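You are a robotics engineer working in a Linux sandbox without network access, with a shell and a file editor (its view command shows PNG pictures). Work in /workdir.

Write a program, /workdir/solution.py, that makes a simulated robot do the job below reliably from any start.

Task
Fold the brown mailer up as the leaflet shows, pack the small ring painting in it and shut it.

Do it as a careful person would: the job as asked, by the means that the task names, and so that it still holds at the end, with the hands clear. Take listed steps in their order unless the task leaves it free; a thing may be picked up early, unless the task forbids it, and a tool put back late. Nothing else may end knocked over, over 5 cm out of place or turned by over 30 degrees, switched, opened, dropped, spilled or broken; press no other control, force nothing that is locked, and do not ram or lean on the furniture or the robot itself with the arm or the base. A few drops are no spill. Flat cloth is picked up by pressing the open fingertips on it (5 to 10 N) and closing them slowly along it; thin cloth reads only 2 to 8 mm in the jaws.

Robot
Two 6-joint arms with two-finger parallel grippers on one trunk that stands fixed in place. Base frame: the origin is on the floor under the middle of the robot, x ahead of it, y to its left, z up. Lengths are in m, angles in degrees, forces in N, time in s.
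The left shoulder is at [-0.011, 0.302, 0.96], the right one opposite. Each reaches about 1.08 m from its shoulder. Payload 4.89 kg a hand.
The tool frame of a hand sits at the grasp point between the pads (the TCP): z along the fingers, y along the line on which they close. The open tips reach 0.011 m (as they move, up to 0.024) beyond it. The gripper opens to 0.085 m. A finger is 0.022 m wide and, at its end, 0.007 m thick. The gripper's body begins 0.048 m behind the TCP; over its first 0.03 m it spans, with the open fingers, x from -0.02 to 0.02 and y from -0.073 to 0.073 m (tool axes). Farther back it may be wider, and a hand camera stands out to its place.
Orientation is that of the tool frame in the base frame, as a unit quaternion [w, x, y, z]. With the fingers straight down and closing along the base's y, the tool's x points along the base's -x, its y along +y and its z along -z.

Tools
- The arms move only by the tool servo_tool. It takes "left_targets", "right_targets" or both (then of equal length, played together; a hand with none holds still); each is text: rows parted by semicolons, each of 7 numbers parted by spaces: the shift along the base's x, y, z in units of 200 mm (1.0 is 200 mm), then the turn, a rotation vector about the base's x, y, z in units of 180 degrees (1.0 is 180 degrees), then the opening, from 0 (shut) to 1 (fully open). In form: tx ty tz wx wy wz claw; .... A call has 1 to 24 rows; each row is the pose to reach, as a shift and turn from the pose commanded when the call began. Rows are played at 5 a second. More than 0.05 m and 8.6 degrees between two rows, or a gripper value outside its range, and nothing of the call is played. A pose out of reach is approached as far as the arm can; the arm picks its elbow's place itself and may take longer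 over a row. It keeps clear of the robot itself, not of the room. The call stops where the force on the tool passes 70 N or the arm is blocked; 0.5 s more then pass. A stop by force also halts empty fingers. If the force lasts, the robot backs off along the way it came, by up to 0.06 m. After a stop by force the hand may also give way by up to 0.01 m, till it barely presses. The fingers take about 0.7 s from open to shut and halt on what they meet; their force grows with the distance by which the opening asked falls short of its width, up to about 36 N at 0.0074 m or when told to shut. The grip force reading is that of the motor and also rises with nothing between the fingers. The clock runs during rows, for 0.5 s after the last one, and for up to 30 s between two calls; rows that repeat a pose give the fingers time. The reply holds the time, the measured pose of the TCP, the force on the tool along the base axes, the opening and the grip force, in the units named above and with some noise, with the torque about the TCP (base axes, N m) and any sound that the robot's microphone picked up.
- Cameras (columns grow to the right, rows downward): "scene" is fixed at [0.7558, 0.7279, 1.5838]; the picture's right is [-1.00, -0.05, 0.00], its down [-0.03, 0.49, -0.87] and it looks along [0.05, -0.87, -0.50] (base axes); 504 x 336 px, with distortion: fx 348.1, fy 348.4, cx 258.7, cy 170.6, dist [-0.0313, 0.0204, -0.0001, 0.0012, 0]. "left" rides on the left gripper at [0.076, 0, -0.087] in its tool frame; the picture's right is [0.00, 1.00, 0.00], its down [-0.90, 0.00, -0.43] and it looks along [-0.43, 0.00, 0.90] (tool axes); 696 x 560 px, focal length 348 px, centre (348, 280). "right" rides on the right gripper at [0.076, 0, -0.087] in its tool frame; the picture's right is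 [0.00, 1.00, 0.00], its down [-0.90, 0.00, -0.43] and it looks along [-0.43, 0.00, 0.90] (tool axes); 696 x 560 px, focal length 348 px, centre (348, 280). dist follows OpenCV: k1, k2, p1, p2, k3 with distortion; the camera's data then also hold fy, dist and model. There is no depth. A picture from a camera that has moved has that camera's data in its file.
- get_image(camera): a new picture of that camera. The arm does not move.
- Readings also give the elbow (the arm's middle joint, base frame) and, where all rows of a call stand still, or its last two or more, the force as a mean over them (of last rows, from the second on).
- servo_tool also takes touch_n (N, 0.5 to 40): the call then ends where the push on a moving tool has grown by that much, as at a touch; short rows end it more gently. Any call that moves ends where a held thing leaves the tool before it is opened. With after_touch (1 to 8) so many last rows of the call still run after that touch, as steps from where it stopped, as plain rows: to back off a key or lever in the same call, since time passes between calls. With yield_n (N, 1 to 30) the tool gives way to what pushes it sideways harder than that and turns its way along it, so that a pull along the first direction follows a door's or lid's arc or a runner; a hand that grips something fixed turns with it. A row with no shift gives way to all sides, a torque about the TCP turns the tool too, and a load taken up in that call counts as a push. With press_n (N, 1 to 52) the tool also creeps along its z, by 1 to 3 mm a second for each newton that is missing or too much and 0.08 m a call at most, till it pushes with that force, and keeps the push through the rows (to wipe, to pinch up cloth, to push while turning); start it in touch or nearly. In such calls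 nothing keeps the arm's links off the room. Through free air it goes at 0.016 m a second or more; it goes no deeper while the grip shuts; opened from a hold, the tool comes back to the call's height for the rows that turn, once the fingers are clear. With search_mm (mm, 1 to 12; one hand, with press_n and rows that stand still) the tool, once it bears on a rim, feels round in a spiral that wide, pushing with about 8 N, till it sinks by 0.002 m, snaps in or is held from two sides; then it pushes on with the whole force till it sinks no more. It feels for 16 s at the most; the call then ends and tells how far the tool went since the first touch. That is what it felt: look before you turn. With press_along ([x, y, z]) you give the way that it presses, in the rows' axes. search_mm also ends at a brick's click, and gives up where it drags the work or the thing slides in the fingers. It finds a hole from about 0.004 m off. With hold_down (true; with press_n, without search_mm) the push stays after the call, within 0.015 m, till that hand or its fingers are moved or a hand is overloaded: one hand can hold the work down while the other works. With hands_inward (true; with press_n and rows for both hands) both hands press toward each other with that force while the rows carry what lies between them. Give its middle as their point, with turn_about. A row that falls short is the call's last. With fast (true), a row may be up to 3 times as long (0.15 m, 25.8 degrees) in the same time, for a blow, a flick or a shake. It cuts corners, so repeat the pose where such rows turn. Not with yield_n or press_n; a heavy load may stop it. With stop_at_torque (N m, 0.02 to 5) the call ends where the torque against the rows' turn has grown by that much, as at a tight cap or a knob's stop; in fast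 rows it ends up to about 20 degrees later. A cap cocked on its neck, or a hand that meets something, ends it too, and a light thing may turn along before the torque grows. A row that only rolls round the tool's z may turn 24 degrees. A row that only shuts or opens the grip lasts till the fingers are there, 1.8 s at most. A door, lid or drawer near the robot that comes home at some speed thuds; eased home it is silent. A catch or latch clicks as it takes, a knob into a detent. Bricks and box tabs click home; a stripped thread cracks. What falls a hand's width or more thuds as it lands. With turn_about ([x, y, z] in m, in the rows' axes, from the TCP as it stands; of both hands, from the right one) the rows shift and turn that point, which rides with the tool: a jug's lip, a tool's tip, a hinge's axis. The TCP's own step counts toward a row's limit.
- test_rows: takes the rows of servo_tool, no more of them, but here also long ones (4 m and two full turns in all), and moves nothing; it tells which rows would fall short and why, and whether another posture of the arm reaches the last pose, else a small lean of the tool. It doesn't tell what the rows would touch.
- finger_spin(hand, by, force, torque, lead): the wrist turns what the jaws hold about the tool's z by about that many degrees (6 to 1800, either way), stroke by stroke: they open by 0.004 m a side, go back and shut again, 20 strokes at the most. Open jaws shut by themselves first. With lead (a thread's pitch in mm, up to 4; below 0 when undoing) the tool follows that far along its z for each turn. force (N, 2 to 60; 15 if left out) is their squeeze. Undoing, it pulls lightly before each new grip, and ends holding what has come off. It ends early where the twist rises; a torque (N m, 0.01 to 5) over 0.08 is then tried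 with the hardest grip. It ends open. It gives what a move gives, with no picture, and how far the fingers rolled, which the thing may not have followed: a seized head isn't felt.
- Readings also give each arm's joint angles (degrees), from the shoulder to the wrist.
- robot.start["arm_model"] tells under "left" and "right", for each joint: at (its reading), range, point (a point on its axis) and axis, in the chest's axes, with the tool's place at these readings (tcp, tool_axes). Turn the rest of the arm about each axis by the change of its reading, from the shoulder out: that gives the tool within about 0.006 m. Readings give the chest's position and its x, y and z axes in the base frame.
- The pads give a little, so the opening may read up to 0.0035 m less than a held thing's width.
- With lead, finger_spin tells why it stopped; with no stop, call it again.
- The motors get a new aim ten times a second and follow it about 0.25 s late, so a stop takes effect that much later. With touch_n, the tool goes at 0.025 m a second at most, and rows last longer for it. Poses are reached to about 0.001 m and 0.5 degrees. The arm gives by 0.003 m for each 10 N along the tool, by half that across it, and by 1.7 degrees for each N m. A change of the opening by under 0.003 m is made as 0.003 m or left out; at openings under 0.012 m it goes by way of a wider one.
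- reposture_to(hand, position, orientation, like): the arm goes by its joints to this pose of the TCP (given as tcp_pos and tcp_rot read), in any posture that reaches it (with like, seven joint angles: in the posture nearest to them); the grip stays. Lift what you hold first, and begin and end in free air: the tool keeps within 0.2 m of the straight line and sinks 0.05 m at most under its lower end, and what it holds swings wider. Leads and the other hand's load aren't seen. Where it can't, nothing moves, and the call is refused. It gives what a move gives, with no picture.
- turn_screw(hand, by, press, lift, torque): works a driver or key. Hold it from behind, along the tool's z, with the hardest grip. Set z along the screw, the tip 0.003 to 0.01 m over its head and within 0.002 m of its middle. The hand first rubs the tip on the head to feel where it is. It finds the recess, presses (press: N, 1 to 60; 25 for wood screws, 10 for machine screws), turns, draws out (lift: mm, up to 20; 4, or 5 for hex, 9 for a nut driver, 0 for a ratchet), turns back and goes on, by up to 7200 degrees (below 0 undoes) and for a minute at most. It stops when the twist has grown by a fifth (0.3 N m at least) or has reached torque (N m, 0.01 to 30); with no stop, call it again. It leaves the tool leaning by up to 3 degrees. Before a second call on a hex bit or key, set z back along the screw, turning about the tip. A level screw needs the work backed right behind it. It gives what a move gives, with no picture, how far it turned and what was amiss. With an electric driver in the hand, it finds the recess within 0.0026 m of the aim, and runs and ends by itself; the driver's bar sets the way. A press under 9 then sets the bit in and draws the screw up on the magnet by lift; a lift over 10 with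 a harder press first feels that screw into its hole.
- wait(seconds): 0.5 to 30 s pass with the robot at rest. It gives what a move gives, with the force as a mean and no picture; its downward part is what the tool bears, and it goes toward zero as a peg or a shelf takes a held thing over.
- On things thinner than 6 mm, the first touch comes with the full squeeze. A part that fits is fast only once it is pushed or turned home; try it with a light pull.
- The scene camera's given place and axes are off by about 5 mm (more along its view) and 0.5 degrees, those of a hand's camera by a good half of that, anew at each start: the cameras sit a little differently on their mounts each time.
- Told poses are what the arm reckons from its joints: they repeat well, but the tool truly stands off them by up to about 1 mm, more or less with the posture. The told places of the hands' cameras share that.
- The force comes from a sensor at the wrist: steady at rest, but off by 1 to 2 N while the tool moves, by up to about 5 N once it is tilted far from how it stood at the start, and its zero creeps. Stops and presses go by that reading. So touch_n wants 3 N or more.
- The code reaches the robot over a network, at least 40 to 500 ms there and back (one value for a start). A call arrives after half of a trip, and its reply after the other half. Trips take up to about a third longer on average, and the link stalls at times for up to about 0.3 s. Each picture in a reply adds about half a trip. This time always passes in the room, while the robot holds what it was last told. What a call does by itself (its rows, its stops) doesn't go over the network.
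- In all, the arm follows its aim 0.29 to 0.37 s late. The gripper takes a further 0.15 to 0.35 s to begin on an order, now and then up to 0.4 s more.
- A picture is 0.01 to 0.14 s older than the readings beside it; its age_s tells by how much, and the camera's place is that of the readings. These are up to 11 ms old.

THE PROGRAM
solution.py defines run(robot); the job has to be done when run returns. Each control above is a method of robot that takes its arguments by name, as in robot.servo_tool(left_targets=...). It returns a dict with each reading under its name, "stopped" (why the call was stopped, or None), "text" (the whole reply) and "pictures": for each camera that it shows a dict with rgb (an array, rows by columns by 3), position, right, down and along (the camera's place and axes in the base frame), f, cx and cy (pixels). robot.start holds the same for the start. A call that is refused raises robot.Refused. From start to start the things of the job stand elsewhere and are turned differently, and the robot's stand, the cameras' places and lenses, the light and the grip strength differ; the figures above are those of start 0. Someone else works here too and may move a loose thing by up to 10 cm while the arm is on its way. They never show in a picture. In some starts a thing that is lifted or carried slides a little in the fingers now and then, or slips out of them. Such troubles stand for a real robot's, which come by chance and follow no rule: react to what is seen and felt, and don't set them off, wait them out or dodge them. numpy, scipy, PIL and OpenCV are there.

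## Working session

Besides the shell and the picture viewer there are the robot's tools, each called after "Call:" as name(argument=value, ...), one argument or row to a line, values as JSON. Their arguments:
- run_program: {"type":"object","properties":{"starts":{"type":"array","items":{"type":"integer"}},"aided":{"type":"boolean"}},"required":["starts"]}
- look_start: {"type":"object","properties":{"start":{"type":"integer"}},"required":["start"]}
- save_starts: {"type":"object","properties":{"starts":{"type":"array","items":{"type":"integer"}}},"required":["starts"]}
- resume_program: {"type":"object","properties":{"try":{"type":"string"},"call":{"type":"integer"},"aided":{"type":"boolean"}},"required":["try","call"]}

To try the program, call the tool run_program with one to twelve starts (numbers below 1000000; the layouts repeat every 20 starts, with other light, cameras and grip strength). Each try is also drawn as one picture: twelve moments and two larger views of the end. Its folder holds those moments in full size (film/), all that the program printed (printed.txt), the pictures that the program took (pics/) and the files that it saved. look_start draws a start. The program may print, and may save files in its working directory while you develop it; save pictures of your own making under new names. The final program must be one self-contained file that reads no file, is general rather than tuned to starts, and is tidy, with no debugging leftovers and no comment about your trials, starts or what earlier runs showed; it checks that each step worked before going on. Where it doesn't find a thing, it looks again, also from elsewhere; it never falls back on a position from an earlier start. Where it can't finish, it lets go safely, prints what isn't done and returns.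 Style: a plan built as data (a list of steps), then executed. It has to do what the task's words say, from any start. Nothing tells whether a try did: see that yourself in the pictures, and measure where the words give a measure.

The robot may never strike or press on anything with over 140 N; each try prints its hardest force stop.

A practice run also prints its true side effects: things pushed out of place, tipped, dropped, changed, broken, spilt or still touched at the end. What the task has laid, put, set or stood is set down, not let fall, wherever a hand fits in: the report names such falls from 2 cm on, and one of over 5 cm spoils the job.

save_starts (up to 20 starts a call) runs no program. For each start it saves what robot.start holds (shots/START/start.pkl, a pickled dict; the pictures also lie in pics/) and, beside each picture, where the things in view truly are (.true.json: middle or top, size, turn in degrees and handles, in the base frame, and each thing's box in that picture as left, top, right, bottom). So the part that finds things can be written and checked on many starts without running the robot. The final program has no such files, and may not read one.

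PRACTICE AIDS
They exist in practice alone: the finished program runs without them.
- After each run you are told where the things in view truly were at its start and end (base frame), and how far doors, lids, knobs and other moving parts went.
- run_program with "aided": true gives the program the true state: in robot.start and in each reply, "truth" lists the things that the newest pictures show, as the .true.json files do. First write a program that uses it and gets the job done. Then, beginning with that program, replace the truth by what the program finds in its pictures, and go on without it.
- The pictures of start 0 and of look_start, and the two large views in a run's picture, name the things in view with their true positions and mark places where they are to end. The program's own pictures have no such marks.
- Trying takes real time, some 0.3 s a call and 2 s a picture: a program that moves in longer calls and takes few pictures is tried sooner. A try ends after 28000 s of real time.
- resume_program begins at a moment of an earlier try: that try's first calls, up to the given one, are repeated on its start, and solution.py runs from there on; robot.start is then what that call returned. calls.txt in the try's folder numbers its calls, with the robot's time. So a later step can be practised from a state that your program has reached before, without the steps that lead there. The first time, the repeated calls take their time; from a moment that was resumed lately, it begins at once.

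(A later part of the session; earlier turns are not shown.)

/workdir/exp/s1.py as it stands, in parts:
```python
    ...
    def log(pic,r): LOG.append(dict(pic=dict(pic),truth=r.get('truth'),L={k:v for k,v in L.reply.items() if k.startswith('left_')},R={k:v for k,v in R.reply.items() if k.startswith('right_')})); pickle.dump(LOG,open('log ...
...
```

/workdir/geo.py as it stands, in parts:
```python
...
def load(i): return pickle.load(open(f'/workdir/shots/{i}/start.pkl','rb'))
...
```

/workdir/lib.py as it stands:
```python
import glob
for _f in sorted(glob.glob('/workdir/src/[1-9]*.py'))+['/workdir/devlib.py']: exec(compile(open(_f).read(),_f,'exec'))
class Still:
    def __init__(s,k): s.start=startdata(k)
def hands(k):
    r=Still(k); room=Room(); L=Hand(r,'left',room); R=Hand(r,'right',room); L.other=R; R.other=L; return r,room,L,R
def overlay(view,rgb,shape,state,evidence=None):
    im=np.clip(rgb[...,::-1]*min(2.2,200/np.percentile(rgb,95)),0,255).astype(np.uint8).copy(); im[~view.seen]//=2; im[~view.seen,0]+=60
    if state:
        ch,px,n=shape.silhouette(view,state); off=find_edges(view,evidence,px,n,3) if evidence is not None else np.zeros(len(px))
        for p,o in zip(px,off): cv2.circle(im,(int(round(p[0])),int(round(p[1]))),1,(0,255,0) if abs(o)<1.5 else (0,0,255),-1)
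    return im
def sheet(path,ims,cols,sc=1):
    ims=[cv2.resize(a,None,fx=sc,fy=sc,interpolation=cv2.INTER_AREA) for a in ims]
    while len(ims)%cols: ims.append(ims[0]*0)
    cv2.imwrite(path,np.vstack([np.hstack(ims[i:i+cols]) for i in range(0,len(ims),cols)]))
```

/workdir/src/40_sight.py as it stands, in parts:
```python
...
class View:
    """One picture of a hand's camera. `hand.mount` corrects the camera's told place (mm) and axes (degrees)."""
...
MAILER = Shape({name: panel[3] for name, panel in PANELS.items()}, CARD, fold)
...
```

Call:
run_program(
  starts=[0,1,2,3,4,5,6,7,8,9],
  aided=true,
)

```text
start 0: the program ran to its end; ended at 12 s after 8 calls; force stops 0; side effects: none; picture: runs/060_start0/film.png
truly, at the start (base frame, m): brown mailer middle [0.853, -0.271, 0.913], turned 111.0 degrees; small ring painting middle [1.008, -0.072, 0.967], turned 85.0 degrees; brown mailer inside top [0.85, -0.272, 0.914], turned 111.0 degrees; brown mailer tuck flap middle [0.613, -0.362, 0.912], turned to 0.0 degrees (shut 90.0, open 0.0); brown mailer right lid wing middle [0.652, -0.239, 0.913], turned to 0.0 degrees (shut 90.0, open 0.0); brown mailer lid middle [0.69, -0.333, 0.913], turned to 0.0 degrees (shut 90.0, open 0.0); brown mailer left lid wing middle [0.725, -0.428, 0.913], turned to 0.0 degrees (shut 90.0, open 0.0); brown mailer right back ear middle [0.73, -0.192, 0.913], turned to -0.0 degrees (shut 90.0, open 0.0); brown mailer back wall middle [0.771, -0.302, 0.913], turned to -0.1 degrees (shut 90.0, open 0.0)
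truly, at the end (base frame, m): brown mailer middle [0.853, -0.271, 0.913], turned 111.0 degrees; small ring painting middle [1.008, -0.072, 0.967], turned 85.0 degrees; brown mailer inside top [0.85, -0.272, 0.914], turned 111.0 degrees; brown mailer back wall middle [0.771, -0.302, 0.913], turned to -0.1 degrees (shut 90.0, open 0.0); brown mailer right back ear middle [0.73, -0.192, 0.913], turned to -0.0 degrees (shut 90.0, open 0.0); brown mailer right outer wall middle [0.81, -0.158, 0.913], turned to -0.0 degrees (shut 90.0, open 0.0); brown mailer right wall top middle [0.8, -0.131, 0.913], turned to -0.0 degrees (shut 90.0, open 0.0); brown mailer right lid wing middle [0.652, -0.239, 0.913], turned to 0.0 degrees (shut 90.0, open 0.0); brown mailer lid middle [0.69, -0.333, 0.913], turned to 0.0 degrees (shut 90.0, open 0.0); brown mailer right inner wall middle [0.789, -0.103, 0.913], turned to 0.0 degrees (shut 90.0, open 0.0); brown mailer right front ear middle [0.893, -0.13, 0.913], turned to -0.0 degrees (shut 90.0, open 0.0); brown mailer front wall middle [0.935, -0.239, 0.913], turned to -0.0 degrees (shut 90.0, open 0.0); brown mailer left back ear middle [0.814, -0.411, 0.913], turned to -0.0 degrees (shut 90.0, open 0.0); brown mailer left outer wall middle [0.896, -0.383, 0.913], turned to -0.0 degrees (shut 90.0, open 0.0); brown mailer left lid wing middle [0.725, -0.428, 0.913], turned to 0.0 degrees (shut 90.0, open 0.0); brown mailer tuck flap middle [0.613, -0.362, 0.912], turned to 0.0 degrees (shut 90.0, open 0.0)
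truly, parts that move: brown mailer tuck flap turns from 90 (shut) to 0 (open) degrees: 0 at the start, 0 to 0 on the way, 0 at the end; brown mailer right lid wing turns from 90 (shut) to 0 (open) degrees: 0 at the start, 0 to 0 on the way, 0 at the end; brown mailer lid turns from 90 (shut) to 0 (open) degrees: 0 at the start, 0 to 0 on the way, 0 at the end; brown mailer left lid wing turns from 90 (shut) to 0 (open) degrees: 0 at the start, 0 to 0 on the way, 0 at the end; brown mailer right back ear turns from 90 (shut) to 0 (open) degrees: -0 at the start, -0 to -0 on the way, -0 at the end; brown mailer back wall turns from 90 (shut) to 0 (open) degrees: -0.1 at the start, -0.1 to -0.1 on the way, -0.1 at the end; brown mailer left back ear turns from 90 (shut) to 0 (open) degrees: -0 at the start, -0 to -0 on the way, -0 at the end; brown mailer left outer wall turns from 90 (shut) to 0 (open) degrees: -0 at the start, -0 to -0 on the way, -0 at the end
200 -90 0 18 3.3
0 0 0 18 6.8
-220 -90 45 30 9.2
0 -180 75 18 11.9

start 1: the program ran to its end; ended at 16 s after 8 calls; force stops 0; side effects: none; picture: runs/060_start1/film.png
truly, at the start (base frame, m): brown mailer middle [0.75, -0.334, 0.913], turned -161.0 degrees; small ring painting middle [0.91, -0.098, 0.967], turned -101.0 degrees; brown mailer inside top [0.752, -0.338, 0.914], turned -161.0 degrees; brown mailer right inner wall middle [0.581, -0.393, 0.913], turned to 0.0 degrees (shut 90.0, open 0.0); brown mailer right wall top middle [0.609, -0.384, 0.913], turned to -0.0 degrees (shut 90.0, open 0.0); brown mailer right back ear middle [0.669, -0.455, 0.913], turned to -0.0 degrees (shut 90.0, open 0.0); brown mailer right outer wall middle [0.637, -0.374, 0.913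], turned to -0.0 degrees (shut 90.0, open 0.0); brown mailer right lid wing middle [0.713, -0.534, 0.913], turned to 0.0 degrees (shut 90.0, open 0.0); brown mailer right front ear middle [0.611, -0.291, 0.913], turned to -0.0 degrees (shut 90.0, open 0.0)
truly, at the end (base frame, m): brown mailer middle [0.75, -0.334, 0.913], turned -161.0 degrees; small ring painting middle [0.91, -0.098, 0.967], turned -101.0 degrees; brown mailer inside top [0.752, -0.338, 0.914], turned -161.0 degrees; brown mailer back wall middle [0.78, -0.417, 0.913], turned to -0.1 degrees (shut 90.0, open 0.0); brown mailer left outer wall middle [0.864, -0.294, 0.913], turned to -0.0 degrees (shut 90.0, open 0.0); brown mailer left back ear middle [0.89, -0.377, 0.913], turned to -0.0 degrees (shut 90.0, open 0.0); brown mailer left wall top middle [0.892, -0.285, 0.913], turned to -0.0 degrees (shut 90.0, open 0.0); brown mailer front wall middle [0.721, -0.251, 0.913], turned to -0.0 degrees (shut 90.0, open 0.0); brown mailer left front ear middle [0.832, -0.214, 0.913], turned to -0.0 degrees (shut 90.0, open 0.0); brown mailer left inner wall middle [0.92, -0.275, 0.913], turned to 0.0 degrees (shut 90.0, open 0.0); brown mailer lid middle [0.808, -0.499, 0.913], turned to 0.0 degrees (shut 90.0, open 0.0); brown mailer right outer wall middle [0.637, -0.374, 0.913], turned to -0.0 degrees (shut 90.0, open 0.0); brown mailer left lid wing middle [0.904, -0.467, 0.913], turned to 0.0 degrees (shut 90.0, open 0.0); brown mailer right back ear middle [0.669, -0.455, 0.913], turned to -0.0 degrees (shut 90.0, open 0.0); brown mailer right wall top middle [0.609, -0.384, 0.913], turned to -0.0 degrees (shut 90.0, open 0.0); brown mailer right front ear middle [0.611, -0.291, 0.913], turned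 to -0.0 degrees (shut 90.0, open 0.0)
truly, parts that move: brown mailer right inner wall turns from 90 (shut) to 0 (open) degrees: 0 at the start, 0 to 0 on the way, 0 at the end; brown mailer right wall top turns from 90 (shut) to 0 (open) degrees: -0 at the start, -0 to -0 on the way, -0 at the end; brown mailer right back ear turns from 90 (shut) to 0 (open) degrees: -0 at the start, -0 to -0 on the way, -0 at the end; brown mailer right outer wall turns from 90 (shut) to 0 (open) degrees: -0 at the start, -0 to -0 on the way, -0 at the end; brown mailer right lid wing turns from 90 (shut) to 0 (open) degrees: 0 at the start, 0 to 0 on the way, 0 at the end; brown mailer right front ear turns from 90 (shut) to 0 (open) degrees: -0 at the start, -0 to -0 on the way, -0 at the end; brown mailer back wall turns from 90 (shut) to 0 (open) degrees: -0.1 at the start, -0.1 to -0.1 on the way, -0.1 at the end; brown mailer lid turns from 90 (shut) to 0 (open) degrees: 0 at the start, 0 to 0 on the way, 0 at the end
200 -90 0 18 3.3
0 0 0 18 7.3
-220 -90 15 30 11.2
0 -180 15 18 15.2

start 2: the program ran to its end; ended at 15 s after 8 calls; force stops 0; side effects: none; picture: runs/060_start2/film.png
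truly, at the start (base frame, m): brown mailer middle [0.745, -0.301, 0.913], turned -132.0 degrees; small ring painting middle [0.99, -0.064, 0.967], turned -8.0 degrees; brown mailer inside top [0.748, -0.304, 0.914], turned -132.0 degrees; brown mailer right front ear middle [0.602, -0.329, 0.913], turned to -0.0 degrees (shut 90.0, open 0.0); brown mailer right inner wall middle [0.625, -0.434, 0.913], turned to 0.0 degrees (shut 90.0, open 0.0); brown mailer right wall top middle [0.645, -0.412, 0.913], turned to -0.0 degrees (shut 90.0, open 0.0); brown mailer right outer wall middle [0.665, -0.39, 0.913], turned to -0.0 degrees (shut 90.0, open 0.0)
truly, at the end (base frame, m): brown mailer middle [0.745, -0.301, 0.913], turned -132.0 degrees; small ring painting middle [0.99, -0.064, 0.967], turned -8.0 degrees; brown mailer inside top [0.748, -0.304, 0.914], turned -132.0 degrees; brown mailer left outer wall middle [0.826, -0.212, 0.913], turned to -0.0 degrees (shut 90.0, open 0.0); brown mailer back wall middle [0.811, -0.36, 0.913], turned to -0.1 degrees (shut 90.0, open 0.0); brown mailer left back ear middle [0.888, -0.272, 0.913], turned to -0.0 degrees (shut 90.0, open 0.0); brown mailer left wall top middle [0.846, -0.19, 0.913], turned to -0.0 degrees (shut 90.0, open 0.0); brown mailer front wall middle [0.68, -0.242, 0.913], turned to -0.0 degrees (shut 90.0, open 0.0); brown mailer left front ear middle [0.76, -0.156, 0.913], turned to -0.0 degrees (shut 90.0, open 0.0); brown mailer left inner wall middle [0.866, -0.168, 0.913], turned to 0.0 degrees (shut 90.0, open 0.0); brown mailer lid middle [0.874, -0.418, 0.913], turned to 0.0 degrees (shut 90.0, open 0.0); brown mailer right outer wall middle [0.665, -0.39, 0.913], turned to -0.0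 degrees (shut 90.0, open 0.0); brown mailer left lid wing middle [0.944, -0.344, 0.913], turned to 0.0 degrees (shut 90.0, open 0.0); brown mailer right back ear middle [0.731, -0.446, 0.913], turned to -0.0 degrees (shut 90.0, open 0.0); brown mailer right front ear middle [0.602, -0.329, 0.913], turned to -0.0 degrees (shut 90.0, open 0.0); brown mailer right wall top middle [0.645, -0.412, 0.913], turned to -0.0 degrees (shut 90.0, open 0.0)
truly, parts that move: brown mailer right front ear turns from 90 (shut) to 0 (open) degrees: -0 at the start, -0 to -0 on the way, -0 at the end; brown mailer right inner wall turns from 90 (shut) to 0 (open) degrees: 0 at the start, 0 to 0 on the way, 0 at the end; brown mailer right wall top turns from 90 (shut) to 0 (open) degrees: -0 at the start, -0 to -0 on the way, -0 at the end; brown mailer right outer wall turns from 90 (shut) to 0 (open) degrees: -0 at the start, -0 to -0 on the way, -0 at the end; brown mailer right back ear turns from 90 (shut) to 0 (open) degrees: -0 at the start, -0 to -0 on the way, -0 at the end; brown mailer right lid wing turns from 90 (shut) to 0 (open) degrees: 0 at the start, 0 to 0 on the way, 0 at the end; brown mailer front wall turns from 90 (shut) to 0 (open) degrees: -0 at the start, -0 to -0 on the way, -0 at the end; brown mailer back wall turns from 90 (shut) to 0 (open) degrees: -0.1 at the start, -0.1 to -0.1 on the way, -0.1 at the end
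200 -90 0 18 3.3
0 0 0 18 7.4
-220 -90 30 30 10.7
0 -180 45 18 14.7

start 3: the program ran to its end; ended at 14 s after 8 calls; force stops 0; side effects: none; picture: runs/060_start3/film.png
truly, at the start (base frame, m): brown mailer middle [0.665, -0.326, 0.913], turned -149.0 degrees; small ring painting middle [0.948, -0.052, 0.967], turned 179.0 degrees; brown mailer inside top [0.667, -0.33, 0.914], turned -149.0 degrees; brown mailer right inner wall middle [0.511, -0.418, 0.913], turned to 0.0 degrees (shut 90.0, open 0.0); brown mailer right wall top middle [0.536, -0.403, 0.913], turned to -0.0 degrees (shut 90.0, open 0.0); brown mailer right outer wall middle [0.562, -0.388, 0.913], turned to -0.0 degrees (shut 90.0, open 0.0); brown mailer right front ear middle [0.52, -0.312, 0.913], turned to -0.0 degrees (shut 90.0, open 0.0); brown mailer right back ear middle [0.609, -0.461, 0.913], turned to -0.0 degrees (shut 90.0, open 0.0); brown mailer right lid wing middle [0.668, -0.53, 0.913], turned to 0.0 degrees (shut 90.0, open 0.0); brown mailer front wall middle [0.62, -0.251, 0.913], turned to -0.0 degrees (shut 90.0, open 0.0); brown mailer back wall middle [0.71, -0.402, 0.913], turned to -0.1 degrees (shut 90.0, open 0.0); brown mailer lid middle [0.754, -0.476, 0.913], turned to 0.0 degrees (shut 90.0, open 0.0)
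truly, at the end (base frame, m): brown mailer middle [0.665, -0.326, 0.913], turned -149.0 degrees; small ring painting middle [0.948, -0.052, 0.967], turned 179.0 degrees; brown mailer inside top [0.667, -0.33, 0.914], turned -149.0 degrees; brown mailer back wall middle [0.71, -0.402, 0.913], turned to -0.1 degrees (shut 90.0, open 0.0); brown mailer left back ear middle [0.81, -0.341, 0.913], turned to -0.0 degrees (shut 90.0, open 0.0); brown mailer left outer wall middle [0.768, -0.265, 0.913], turned to -0.0 degrees (shut 90.0, open 0.0); brown mailer left wall top middle [0.793, -0.249, 0.913], turned to -0.0 degrees (shut 90.0, open 0.0); brown mailer left inner wall middle [0.819, -0.234, 0.913], turned to 0.0 degrees (shut 90.0, open 0.0); brown mailer front wall middle [0.62, -0.251, 0.913], turned to -0.0 degrees (shut 90.0, open 0.0); brown mailer left lid wing middle [0.842, -0.426, 0.913], turned to 0.0 degrees (shut 90.0, open 0.0); brown mailer left front ear middle [0.721, -0.192, 0.913], turned to -0.0 degrees (shut 90.0, open 0.0); brown mailer lid middle [0.754, -0.476, 0.913], turned to 0.0 degrees (shut 90.0, open 0.0); brown mailer right back ear middle [0.609, -0.461, 0.913], turned to -0.0 degrees (shut 90.0, open 0.0); brown mailer right outer wall middle [0.562, -0.388, 0.913], turned to -0.0 degrees (shut 90.0, open 0.0); brown mailer right lid wing middle [0.668, -0.53, 0.913], turned to 0.0 degrees (shut 90.0, open 0.0); brown mailer right wall top middle [0.536, -0.403, 0.913], turned to -0.0 degrees (shut 90.0, open 0.0)
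truly, parts that move: brown mailer right inner wall turns from 90 (shut) to 0 (open) degrees: 0 at the start, 0 to 0 on the way, 0 at the end; brown mailer right wall top turns from 90 (shut) to 0 (open) degrees: -0 at the start, -0 to -0 on the way, -0 at the end; brown mailer right outer wall turns from 90 (shut) to 0 (open) degrees: -0 at the start, -0 to -0 on the way, -0 at the end; brown mailer right front ear turns from 90 (shut) to 0 (open) degrees: -0 at the start, -0 to -0 on the way, -0 at the end; brown mailer right back ear turns from 90 (shut) to 0 (open) degrees: -0 at the start, -0 to -0 on the way, -0 at the end; brown mailer right lid wing turns from 90 (shut) to 0 (open) degrees: 0 at the start, 0 to 0 on the way, 0 at the end; brown mailer front wall turns from 90 (shut) to 0 (open) degrees: -0 at the start, -0 to -0 on the way, -0 at the end; brown mailer back wall turns from 90 (shut) to 0 (open) degrees: -0.1 at the start, -0.1 to -0.1 on the way, -0.1 at the end
200 -90 0 18 3.3
0 0 0 18 6.7
-220 -90 0 30 10.1
0 -180 0 18 13.5

start 4: the program ran to its end; ended at 13 s after 8 calls; force stops 0; side effects: none; picture: runs/060_start4/film.png
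truly, at the start (base frame, m): brown mailer middle [0.773, -0.383, 0.913], turned -46.0 degrees; small ring painting middle [0.978, -0.018, 0.967], turned 58.0 degrees; brown mailer inside top [0.776, -0.38, 0.914], turned -46.0 degrees; brown mailer left front ear middle [0.629, -0.358, 0.913], turned to -0.0 degrees (shut 90.0, open 0.0); brown mailer front wall middle [0.71, -0.444, 0.913], turned to -0.0 degrees (shut 90.0, open 0.0); brown mailer left outer wall middle [0.69, -0.296, 0.913], turned to -0.0 degrees (shut 90.0, open 0.0); brown mailer right front ear middle [0.791, -0.528, 0.913], turned to -0.0 degrees (shut 90.0, open 0.0); brown mailer left wall top middle [0.669, -0.275, 0.913], turned to -0.0 degrees (shut 90.0, open 0.0); grey wiping cloth middle [0.448, -0.728, 0.912], its own corners [[0.241, -0.744, 0.912], [0.455, -0.927, 0.912], [0.643, -0.715, 0.912], [0.43, -0.532, 0.912]], 100% lying open; brown mailer left inner wall middle [0.649, -0.254, 0.913], turned to 0.0 degrees (shut 90.0, open 0.0); brown mailer right outer wall middle [0.856, -0.47, 0.913], turned to -0.0 degrees (shut 90.0, open 0.0); brown mailer left back ear middle [0.755, -0.239, 0.913], turned to -0.0 degrees (shut 90.0, open 0.0); brown mailer right wall top middle [0.877, -0.491, 0.913], turned to -0.0 degrees (shut 90.0, open 0.0); brown mailer back wall middle [0.837, -0.322, 0.913], turned to -0.1 degrees (shut 90.0, open 0.0); side cupboard drawer middle [0.635, -0.478, 0.753], slid to 0.0 (shut 0.0, open 0.4); brown mailer right inner wall middle [0.897, -0.513, 0.913], turned to 0.0 degrees (shut 90.0, open 0.0)
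truly, at the end (base frame, m): brown mailer middle [0.773, -0.383, 0.913], turned -46.0 degrees; small ring painting middle [0.978, -0.018, 0.967], turned 58.0 degrees; brown mailer inside top [0.776, -0.38, 0.914], turned -46.0 degrees; brown mailer back wall middle [0.837, -0.322, 0.913], turned to -0.1 degrees (shut 90.0, open 0.0); brown mailer left back ear middle [0.755, -0.239, 0.913], turned to -0.0 degrees (shut 90.0, open 0.0); brown mailer left outer wall middle [0.69, -0.296, 0.913], turned to -0.0 degrees (shut 90.0, open 0.0); brown mailer left lid wing middle [0.83, -0.188, 0.913], turned to 0.0 degrees (shut 90.0, open 0.0); brown mailer lid middle [0.899, -0.262, 0.913], turned to 0.0 degrees (shut 90.0, open 0.0); brown mailer left wall top middle [0.669, -0.275, 0.913], turned to -0.0 degrees (shut 90.0, open 0.0); brown mailer left inner wall middle [0.649, -0.254, 0.913], turned to 0.0 degrees (shut 90.0, open 0.0); brown mailer front wall middle [0.71, -0.444, 0.913], turned to -0.0 degrees (shut 90.0, open 0.0); brown mailer left front ear middle [0.629, -0.358, 0.913], turned to -0.0 degrees (shut 90.0, open 0.0); brown mailer right back ear middle [0.917, -0.408, 0.913], turned to -0.0 degrees (shut 90.0, open 0.0); brown mailer right lid wing middle [0.97, -0.334, 0.913], turned to 0.0 degrees (shut 90.0, open 0.0); brown mailer right outer wall middle [0.856, -0.47, 0.913], turned to -0.0 degrees (shut 90.0, open 0.0); brown mailer tuck flap middle [0.959, -0.205, 0.912], turned to 0.0 degrees (shut 90.0, open 0.0)
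truly, parts that move: brown mailer left front ear turns from 90 (shut) to 0 (open) degrees: -0 at the start, -0 to -0 on the way, -0 at the end; brown mailer front wall turns from 90 (shut) to 0 (open) degrees: -0 at the start, -0 to -0 on the way, -0 at the end; brown mailer left outer wall turns from 90 (shut) to 0 (open) degrees: -0 at the start, -0 to -0 on the way, -0 at the end; brown mailer right front ear turns from 90 (shut) to 0 (open) degrees: -0 at the start, -0 to -0 on the way, -0 at the end; brown mailer left wall top turns from 90 (shut) to 0 (open) degrees: -0 at the start, -0 to -0 on the way, -0 at the end; brown mailer left inner wall turns from 90 (shut) to 0 (open) degrees: 0 at the start, 0 to 0 on the way, 0 at the end; brown mailer right outer wall turns from 90 (shut) to 0 (open) degrees: -0 at the start, -0 to -0 on the way, -0 at the end; brown mailer left back ear turns from 90 (shut) to 0 (open) degrees: -0 at the start, -0 to -0 on the way, -0 at the end
200 -90 0 18 3.4
0 0 0 18 7.1
-220 -90 45 30 9.7
0 -180 75 18 12.7

start 5: the program ran to its end; ended at 13 s after 8 calls; force stops 0; side effects: none; picture: runs/060_start5/film.png
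truly, at the start (base frame, m): brown mailer middle [0.77, -0.292, 0.913], turned -150.0 degrees; small ring painting middle [0.903, -0.056, 0.967], turned 82.0 degrees; brown mailer inside top [0.772, -0.296, 0.914], turned -150.0 degrees; brown mailer right inner wall middle [0.615, -0.382, 0.913], turned to 0.0 degrees (shut 90.0, open 0.0); brown mailer right wall top middle [0.64, -0.367, 0.913], turned to -0.0 degrees (shut 90.0, open 0.0); brown mailer right outer wall middle [0.666, -0.352, 0.913], turned to -0.0 degrees (shut 90.0, open 0.0); brown mailer right front ear middle [0.625, -0.275, 0.913], turned to -0.0 degrees (shut 90.0, open 0.0); brown mailer right back ear middle [0.712, -0.426, 0.913], turned to -0.0 degrees (shut 90.0, open 0.0); brown mailer right lid wing middle [0.77, -0.496, 0.913], turned to 0.0 degrees (shut 90.0, open 0.0); grey wiping cloth middle [0.412, -0.763, 0.912], its own corners [[0.206, -0.78, 0.912], [0.42, -0.963, 0.912], [0.608, -0.75, 0.912], [0.394, -0.567, 0.912]], 100% lying open
truly, at the end (base frame, m): brown mailer middle [0.77, -0.292, 0.913], turned -150.0 degrees; small ring painting middle [0.903, -0.056, 0.967], turned 82.0 degrees; brown mailer inside top [0.772, -0.296, 0.914], turned -150.0 degrees; brown mailer back wall middle [0.814, -0.369, 0.913], turned to -0.1 degrees (shut 90.0, open 0.0); brown mailer front wall middle [0.727, -0.216, 0.913], turned to -0.0 degrees (shut 90.0, open 0.0); brown mailer left outer wall middle [0.874, -0.233, 0.913], turned to -0.0 degrees (shut 90.0, open 0.0); brown mailer left back ear middle [0.915, -0.31, 0.913], turned to -0.0 degrees (shut 90.0, open 0.0); brown mailer right outer wall middle [0.666, -0.352, 0.913], turned to -0.0 degrees (shut 90.0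, open 0.0); brown mailer left wall top middle [0.9, -0.218, 0.913], turned to -0.0 degrees (shut 90.0, open 0.0); brown mailer left front ear middle [0.829, -0.159, 0.913], turned to -0.0 degrees (shut 90.0, open 0.0); brown mailer right back ear middle [0.712, -0.426, 0.913], turned to -0.0 degrees (shut 90.0, open 0.0); brown mailer right front ear middle [0.625, -0.275, 0.913], turned to -0.0 degrees (shut 90.0, open 0.0); brown mailer right wall top middle [0.64, -0.367, 0.913], turned to -0.0 degrees (shut 90.0, open 0.0); brown mailer left inner wall middle [0.926, -0.203, 0.913], turned to 0.0 degrees (shut 90.0, open 0.0); brown mailer lid middle [0.857, -0.444, 0.913], turned to 0.0 degrees (shut 90.0, open 0.0); brown mailer left lid wing middle [0.946, -0.395, 0.913], turned to 0.0 degrees (shut 90.0, open 0.0)
truly, parts that move: brown mailer right inner wall turns from 90 (shut) to 0 (open) degrees: 0 at the start, 0 to 0 on the way, 0 at the end; brown mailer right wall top turns from 90 (shut) to 0 (open) degrees: -0 at the start, -0 to -0 on the way, -0 at the end; brown mailer right outer wall turns from 90 (shut) to 0 (open) degrees: -0 at the start, -0 to -0 on the way, -0 at the end; brown mailer right front ear turns from 90 (shut) to 0 (open) degrees: -0 at the start, -0 to -0 on the way, -0 at the end; brown mailer right back ear turns from 90 (shut) to 0 (open) degrees: -0 at the start, -0 to -0 on the way, -0 at the end; brown mailer right lid wing turns from 90 (shut) to 0 (open) degrees: 0 at the start, 0 to 0 on the way, 0 at the end; brown mailer back wall turns from 90 (shut) to 0 (open) degrees: -0.1 at the start, -0.1 to -0.1 on the way, -0.1 at the end; brown mailer lid turns from 90 (shut) to 0 (open) degrees: 0 at the start, 0 to 0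 on the way, 0 at the end
200 -90 0 18 3.3
0 0 0 18 7.0
-220 -90 45 30 9.4
0 -180 60 18 13.1

start 6: the program ran to its end; ended at 12 s after 8 calls; force stops 0; side effects: none; picture: runs/060_start6/film.png
truly, at the start (base frame, m): brown mailer middle [0.777, -0.322, 0.913], turned -84.0 degrees; small ring painting middle [0.979, -0.019, 0.967], turned 51.0 degrees; brown mailer inside top [0.781, -0.322, 0.914], turned -84.0 degrees; brown mailer left front ear middle [0.678, -0.216, 0.913], turned to -0.0 degrees (shut 90.0, open 0.0); brown mailer left inner wall middle [0.757, -0.144, 0.913], turned to 0.0 degrees (shut 90.0, open 0.0); grey wiping cloth middle [0.518, -0.657, 0.912], its own corners [[0.312, -0.673, 0.912], [0.526, -0.857, 0.912], [0.714, -0.644, 0.912], [0.5, -0.461, 0.912]], 100% lying open
truly, at the end (base frame, m): brown mailer middle [0.777, -0.322, 0.913], turned -84.0 degrees; small ring painting middle [0.979, -0.019, 0.967], turned 51.0 degrees; brown mailer inside top [0.781, -0.322, 0.914], turned -84.0 degrees; brown mailer left outer wall middle [0.764, -0.203, 0.913], turned to -0.0 degrees (shut 90.0, open 0.0); brown mailer left wall top middle [0.76, -0.174, 0.913], turned to -0.0 degrees (shut 90.0, open 0.0); brown mailer left inner wall middle [0.757, -0.144, 0.913], turned to 0.0 degrees (shut 90.0, open 0.0); brown mailer left back ear middle [0.85, -0.196, 0.913], turned to -0.0 degrees (shut 90.0, open 0.0); brown mailer left front ear middle [0.678, -0.216, 0.913], turned to -0.0 degrees (shut 90.0, open 0.0); brown mailer back wall middle [0.865, -0.313, 0.913], turned to -0.1 degrees (shut 90.0, open 0.0); brown mailer front wall middle [0.69, -0.332, 0.913], turned to -0.0 degrees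 (shut 90.0, open 0.0); brown mailer left lid wing middle [0.941, -0.202, 0.913], turned to 0.0 degrees (shut 90.0, open 0.0); brown mailer lid middle [0.951, -0.303, 0.913], turned to 0.0 degrees (shut 90.0, open 0.0); brown mailer right outer wall middle [0.791, -0.442, 0.913], turned to -0.0 degrees (shut 90.0, open 0.0); brown mailer right back ear middle [0.877, -0.429, 0.913], turned to -0.0 degrees (shut 90.0, open 0.0); brown mailer right front ear middle [0.704, -0.449, 0.913], turned to -0.0 degrees (shut 90.0, open 0.0); brown mailer right wall top middle [0.794, -0.471, 0.913], turned to -0.0 degrees (shut 90.0, open 0.0)
truly, parts that move: brown mailer left front ear turns from 90 (shut) to 0 (open) degrees: -0 at the start, -0 to -0 on the way, -0 at the end; brown mailer left inner wall turns from 90 (shut) to 0 (open) degrees: 0 at the start, 0 to 0 on the way, 0 at the end; brown mailer right front ear turns from 90 (shut) to 0 (open) degrees: -0 at the start, -0 to -0 on the way, -0 at the end; brown mailer front wall turns from 90 (shut) to 0 (open) degrees: -0 at the start, -0 to -0 on the way, -0 at the end; brown mailer right outer wall turns from 90 (shut) to 0 (open) degrees: -0 at the start, -0 to -0 on the way, -0 at the end; brown mailer right wall top turns from 90 (shut) to 0 (open) degrees: -0 at the start, -0 to -0 on the way, -0 at the end; brown mailer right inner wall turns from 90 (shut) to 0 (open) degrees: 0 at the start, 0 to 0 on the way, 0 at the end; brown mailer right back ear turns from 90 (shut) to 0 (open) degrees: -0 at the start, -0 to -0 on the way, -0 at the end
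200 -90 0 18 3.3
0 0 0 18 6.7
-220 -90 15 42 10.1
0 -180 75 30 12.2

start 7: the program ran to its end; ended at 12 s after 8 calls; force stops 0; side effects: none; picture: runs/060_start7/film.png
truly, at the start (base frame, m): brown mailer middle [0.779, -0.313, 0.913], turned -138.0 degrees; small ring painting middle [0.918, -0.03, 0.967], turned 159.0 degrees; brown mailer inside top [0.782, -0.316, 0.914], turned -138.0 degrees; brown mailer right front ear middle [0.634, -0.327, 0.913], turned to -0.0 degrees (shut 90.0, open 0.0); brown mailer right inner wall middle [0.645, -0.433, 0.913], turned to 0.0 degrees (shut 90.0, open 0.0); brown mailer right wall top middle [0.667, -0.413, 0.913], turned to -0.0 degrees (shut 90.0, open 0.0); brown mailer right outer wall middle [0.689, -0.393, 0.913], turned to -0.0 degrees (shut 90.0, open 0.0)
truly, at the end (base frame, m): brown mailer middle [0.779, -0.313, 0.913], turned -138.0 degrees; small ring painting middle [0.918, -0.03, 0.967], turned 159.0 degrees; brown mailer inside top [0.782, -0.316, 0.914], turned -138.0 degrees; brown mailer front wall middle [0.721, -0.248, 0.913], turned to -0.0 degrees (shut 90.0, open 0.0); brown mailer back wall middle [0.838, -0.379, 0.913], turned to -0.1 degrees (shut 90.0, open 0.0); brown mailer left outer wall middle [0.868, -0.233, 0.913], turned to -0.0 degrees (shut 90.0, open 0.0); brown mailer right outer wall middle [0.689, -0.393, 0.913], turned to -0.0 degrees (shut 90.0, open 0.0); brown mailer left back ear middle [0.924, -0.3, 0.913], turned to -0.0 degrees (shut 90.0, open 0.0); brown mailer left front ear middle [0.809, -0.171, 0.913], turned to -0.0 degrees (shut 90.0, open 0.0); brown mailer left wall top middle [0.891, -0.213, 0.913], turned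 to -0.0 degrees (shut 90.0, open 0.0); brown mailer right back ear middle [0.749, -0.456, 0.913], turned to -0.0 degrees (shut 90.0, open 0.0); brown mailer right front ear middle [0.634, -0.327, 0.913], turned to -0.0 degrees (shut 90.0, open 0.0); brown mailer right wall top middle [0.667, -0.413, 0.913], turned to -0.0 degrees (shut 90.0, open 0.0); brown mailer left inner wall middle [0.913, -0.194, 0.913], turned to 0.0 degrees (shut 90.0, open 0.0); brown mailer lid middle [0.895, -0.443, 0.913], turned to 0.0 degrees (shut 90.0, open 0.0); brown mailer right inner wall middle [0.645, -0.433, 0.913], turned to 0.0 degrees (shut 90.0, open 0.0)
truly, parts that move: brown mailer right front ear turns from 90 (shut) to 0 (open) degrees: -0 at the start, -0 to -0 on the way, -0 at the end; brown mailer right inner wall turns from 90 (shut) to 0 (open) degrees: 0 at the start, 0 to 0 on the way, 0 at the end; brown mailer right wall top turns from 90 (shut) to 0 (open) degrees: -0 at the start, -0 to -0 on the way, -0 at the end; brown mailer right outer wall turns from 90 (shut) to 0 (open) degrees: -0 at the start, -0 to -0 on the way, -0 at the end; brown mailer right back ear turns from 90 (shut) to 0 (open) degrees: -0 at the start, -0 to -0 on the way, -0 at the end; brown mailer right lid wing turns from 90 (shut) to 0 (open) degrees: 0 at the start, 0 to 0 on the way, 0 at the end; brown mailer back wall turns from 90 (shut) to 0 (open) degrees: -0.1 at the start, -0.1 to -0.1 on the way, -0.1 at the end; brown mailer front wall turns from 90 (shut) to 0 (open) degrees: -0 at the start, -0 to -0 on the way, -0 at the end
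200 -90 0 18 3.3
0 0 0 18 6.8
-220 -90 45 30 9.2
0 -180 75 18 11.9

start 8: the program ran to its end; ended at 13 s after 8 calls; force stops 0; side effects: none; picture: runs/060_start8/film.png
truly, at the start (base frame, m): brown mailer middle [0.823, -0.198, 0.913], turned 117.0 degrees; small ring painting middle [1.005, -0.013, 0.967], turned -161.0 degrees; brown mailer inside top [0.819, -0.2, 0.914], turned 117.0 degrees; brown mailer tuck flap middle [0.593, -0.313, 0.912], turned to 0.0 degrees (shut 90.0, open 0.0); brown mailer lid middle [0.667, -0.276, 0.913], turned to 0.0 degrees (shut 90.0, open 0.0); brown mailer right lid wing middle [0.62, -0.186, 0.913], turned to 0.0 degrees (shut 90.0, open 0.0); brown mailer left lid wing middle [0.71, -0.367, 0.913], turned to 0.0 degrees (shut 90.0, open 0.0); brown mailer back wall middle [0.744, -0.237, 0.913], turned to -0.1 degrees (shut 90.0, open 0.0); brown mailer right back ear middle [0.693, -0.132, 0.913], turned to -0.0 degrees (shut 90.0, open 0.0); brown mailer left back ear middle [0.798, -0.341, 0.913], turned to -0.0 degrees (shut 90.0, open 0.0); brown mailer right inner wall middle [0.743, -0.037, 0.913], turned to 0.0 degrees (shut 90.0, open 0.0); grey wiping cloth middle [0.518, -0.658, 0.912], its own corners [[0.312, -0.674, 0.912], [0.526, -0.857, 0.912], [0.714, -0.644, 0.912], [0.5, -0.461, 0.912]], 100% lying open
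truly, at the end (base frame, m): brown mailer middle [0.823, -0.198, 0.913], turned 117.0 degrees; small ring painting middle [1.005, -0.013, 0.967], turned -161.0 degrees; brown mailer inside top [0.819, -0.2, 0.914], turned 117.0 degrees; brown mailer right back ear middle [0.693, -0.132, 0.913], turned to -0.0 degrees (shut 90.0, open 0.0); brown mailer back wall middle [0.744, -0.237, 0.913], turned to -0.1 degrees (shut 90.0, open 0.0); brown mailer right outer wall middle [0.769, -0.09, 0.913], turned to -0.0 degrees (shut 90.0, open 0.0); brown mailer right wall top middle [0.756, -0.064, 0.913], turned to -0.0 degrees (shut 90.0, open 0.0); brown mailer right inner wall middle [0.743, -0.037, 0.913], turned to 0.0 degrees (shut 90.0, open 0.0); brown mailer right lid wing middle [0.62, -0.186, 0.913], turned to 0.0 degrees (shut 90.0, open 0.0); brown mailer lid middle [0.667, -0.276, 0.913], turned to 0.0 degrees (shut 90.0, open 0.0); brown mailer right front ear middle [0.848, -0.054, 0.913], turned to -0.0 degrees (shut 90.0, open 0.0); brown mailer front wall middle [0.901, -0.159, 0.913], turned to -0.0 degrees (shut 90.0, open 0.0); brown mailer left back ear middle [0.798, -0.341, 0.913], turned to -0.0 degrees (shut 90.0, open 0.0); brown mailer left outer wall middle [0.877, -0.305, 0.913], turned to -0.0 degrees (shut 90.0, open 0.0); brown mailer left lid wing middle [0.71, -0.367, 0.913], turned to 0.0 degrees (shut 90.0, open 0.0); brown mailer left wall top middle [0.89, -0.332, 0.913], turned to -0.0 degrees (shut 90.0, open 0.0)
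truly, parts that move: brown mailer tuck flap turns from 90 (shut) to 0 (open) degrees: 0 at the start, 0 to 0 on the way, 0 at the end; brown mailer lid turns from 90 (shut) to 0 (open) degrees: 0 at the start, 0 to 0 on the way, 0 at the end; brown mailer right lid wing turns from 90 (shut) to 0 (open) degrees: 0 at the start, 0 to 0 on the way, 0 at the end; brown mailer left lid wing turns from 90 (shut) to 0 (open) degrees: 0 at the start, 0 to 0 on the way, 0 at the end; brown mailer back wall turns from 90 (shut) to 0 (open) degrees: -0.1 at the start, -0.1 to -0.1 on the way, -0.1 at the end; brown mailer right back ear turns from 90 (shut) to 0 (open) degrees: -0 at the start, -0 to -0 on the way, -0 at the end; brown mailer left back ear turns from 90 (shut) to 0 (open) degrees: -0 at the start, -0 to -0 on the way, -0 at the end; brown mailer right inner wall turns from 90 (shut) to 0 (open) degrees: 0 at the start, 0 to 0 on the way, 0 at the end
200 -90 0 18 3.1
0 0 0 18 6.5
-220 -90 15 42 9.9
0 -180 60 18 12.4

start 9: the program ran to its end; ended at 15 s after 8 calls; force stops 0; side effects: none; picture: runs/060_start9/film.png
truly, at the start (base frame, m): brown mailer middle [0.745, -0.001, 0.913], turned -56.0 degrees; small ring painting middle [0.812, 0.344, 0.967], turned -177.0 degrees; brown mailer inside top [0.748, 0.001, 0.914], turned -56.0 degrees; brown mailer left front ear middle [0.608, 0.048, 0.913], turned to -0.0 degrees (shut 90.0, open 0.0); brown mailer front wall middle [0.672, -0.05, 0.913], turned to -0.0 degrees (shut 90.0, open 0.0); brown mailer left inner wall middle [0.646, 0.148, 0.913], turned to 0.0 degrees (shut 90.0, open 0.0); brown mailer right front ear middle [0.738, -0.147, 0.913], turned to -0.0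 degrees (shut 90.0, open 0.0); brown mailer left outer wall middle [0.678, 0.098, 0.913], turned to -0.0 degrees (shut 90.0, open 0.0); brown mailer left wall top middle [0.662, 0.123, 0.913], turned to -0.0 degrees (shut 90.0, open 0.0); brown mailer left back ear middle [0.752, 0.144, 0.913], turned to -0.0 degrees (shut 90.0, open 0.0); brown mailer right outer wall middle [0.812, -0.101, 0.913], turned to -0.0 degrees (shut 90.0, open 0.0)
truly, at the end (base frame, m): brown mailer middle [0.745, -0.001, 0.913], turned -56.0 degrees; small ring painting middle [0.812, 0.344, 0.967], turned -177.0 degrees; brown mailer inside top [0.748, 0.001, 0.914], turned -56.0 degrees; brown mailer left outer wall middle [0.678, 0.098, 0.913], turned to -0.0 degrees (shut 90.0, open 0.0); brown mailer left front ear middle [0.608, 0.048, 0.913], turned to -0.0 degrees (shut 90.0, open 0.0); brown mailer left wall top middle [0.662, 0.123, 0.913], turned to -0.0 degrees (shut 90.0, open 0.0); brown mailer left inner wall middle [0.646, 0.148, 0.913], turned to 0.0 degrees (shut 90.0, open 0.0); brown mailer front wall middle [0.672, -0.05, 0.913], turned to -0.0 degrees (shut 90.0, open 0.0); brown mailer left back ear middle [0.752, 0.144, 0.913], turned to -0.0 degrees (shut 90.0, open 0.0); brown mailer back wall middle [0.818, 0.048, 0.913], turned to -0.1 degrees (shut 90.0, open 0.0); brown mailer left lid wing middle [0.835, 0.181, 0.913], turned to 0.0 degrees (shut 90.0, open 0.0); brown mailer right outer wall middle [0.812, -0.101, 0.913], turned to -0.0 degrees (shut 90.0, open 0.0); brown mailer right front ear middle [0.738, -0.147, 0.913], turned to -0.0 degrees (shut 90.0, open 0.0); brown mailer lid middle [0.89, 0.095, 0.913], turned to 0.0 degrees (shut 90.0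, open 0.0); brown mailer right back ear middle [0.882, -0.051, 0.913], turned to -0.0 degrees (shut 90.0, open 0.0); brown mailer right wall top middle [0.828, -0.126, 0.913], turned to -0.0 degrees (shut 90.0, open 0.0)
truly, parts that move: brown mailer left front ear turns from 90 (shut) to 0 (open) degrees: -0 at the start, -0 to -0 on the way, -0 at the end; brown mailer front wall turns from 90 (shut) to 0 (open) degrees: -0 at the start, -0 to -0 on the way, -0 at the end; brown mailer left inner wall turns from 90 (shut) to 0 (open) degrees: 0 at the start, 0 to 0 on the way, 0 at the end; brown mailer right front ear turns from 90 (shut) to 0 (open) degrees: -0 at the start, -0 to -0 on the way, -0 at the end; brown mailer left outer wall turns from 90 (shut) to 0 (open) degrees: -0 at the start, -0 to -0 on the way, -0 at the end; brown mailer left wall top turns from 90 (shut) to 0 (open) degrees: -0 at the start, -0 to -0 on the way, -0 at the end; brown mailer left back ear turns from 90 (shut) to 0 (open) degrees: -0 at the start, -0 to -0 on the way, -0 at the end; brown mailer right outer wall turns from 90 (shut) to 0 (open) degrees: -0 at the start, -0 to -0 on the way, -0 at the end
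200 -90 0 18 3.8
0 0 -15 30 7.9
-220 -90 30 42 11.4
0 -180 75 30 14.3
```

```bash
cd /workdir && cat >> lib.py <<'EOF'
def logged(run,k):
    "the views that a try logged, with hands that stand as they stood"
    r,room,L,R=hands(k); out=[]
    for e in pickle.load(open(f'/workdir/runs/{run}_start{k}/log.pkl','rb')):
        L.reply,R.reply=e['L'],e['R']; v=View(e['pic'],R if e.get('hand','right')=='right' else L); v.rgb=e['pic']['rgb']; v.truth={'truth':e['truth']}; v.tag=e.get('tag',''); v.entry=e; out.append(v)
    return out,L,R
EOF
cat > exp/v5.py <<'EOF'
from lib import *
ims=[]
for k in (1,4,8,9):
    V,L,R=logged('060',k)
    ims+=[overlay(v,v.rgb,MAILER,None) for v in V[1:]]
sheet('v/m.png',ims,4,0.66)
EOF
./py exp/v5.py
```

```text
(no output)
```

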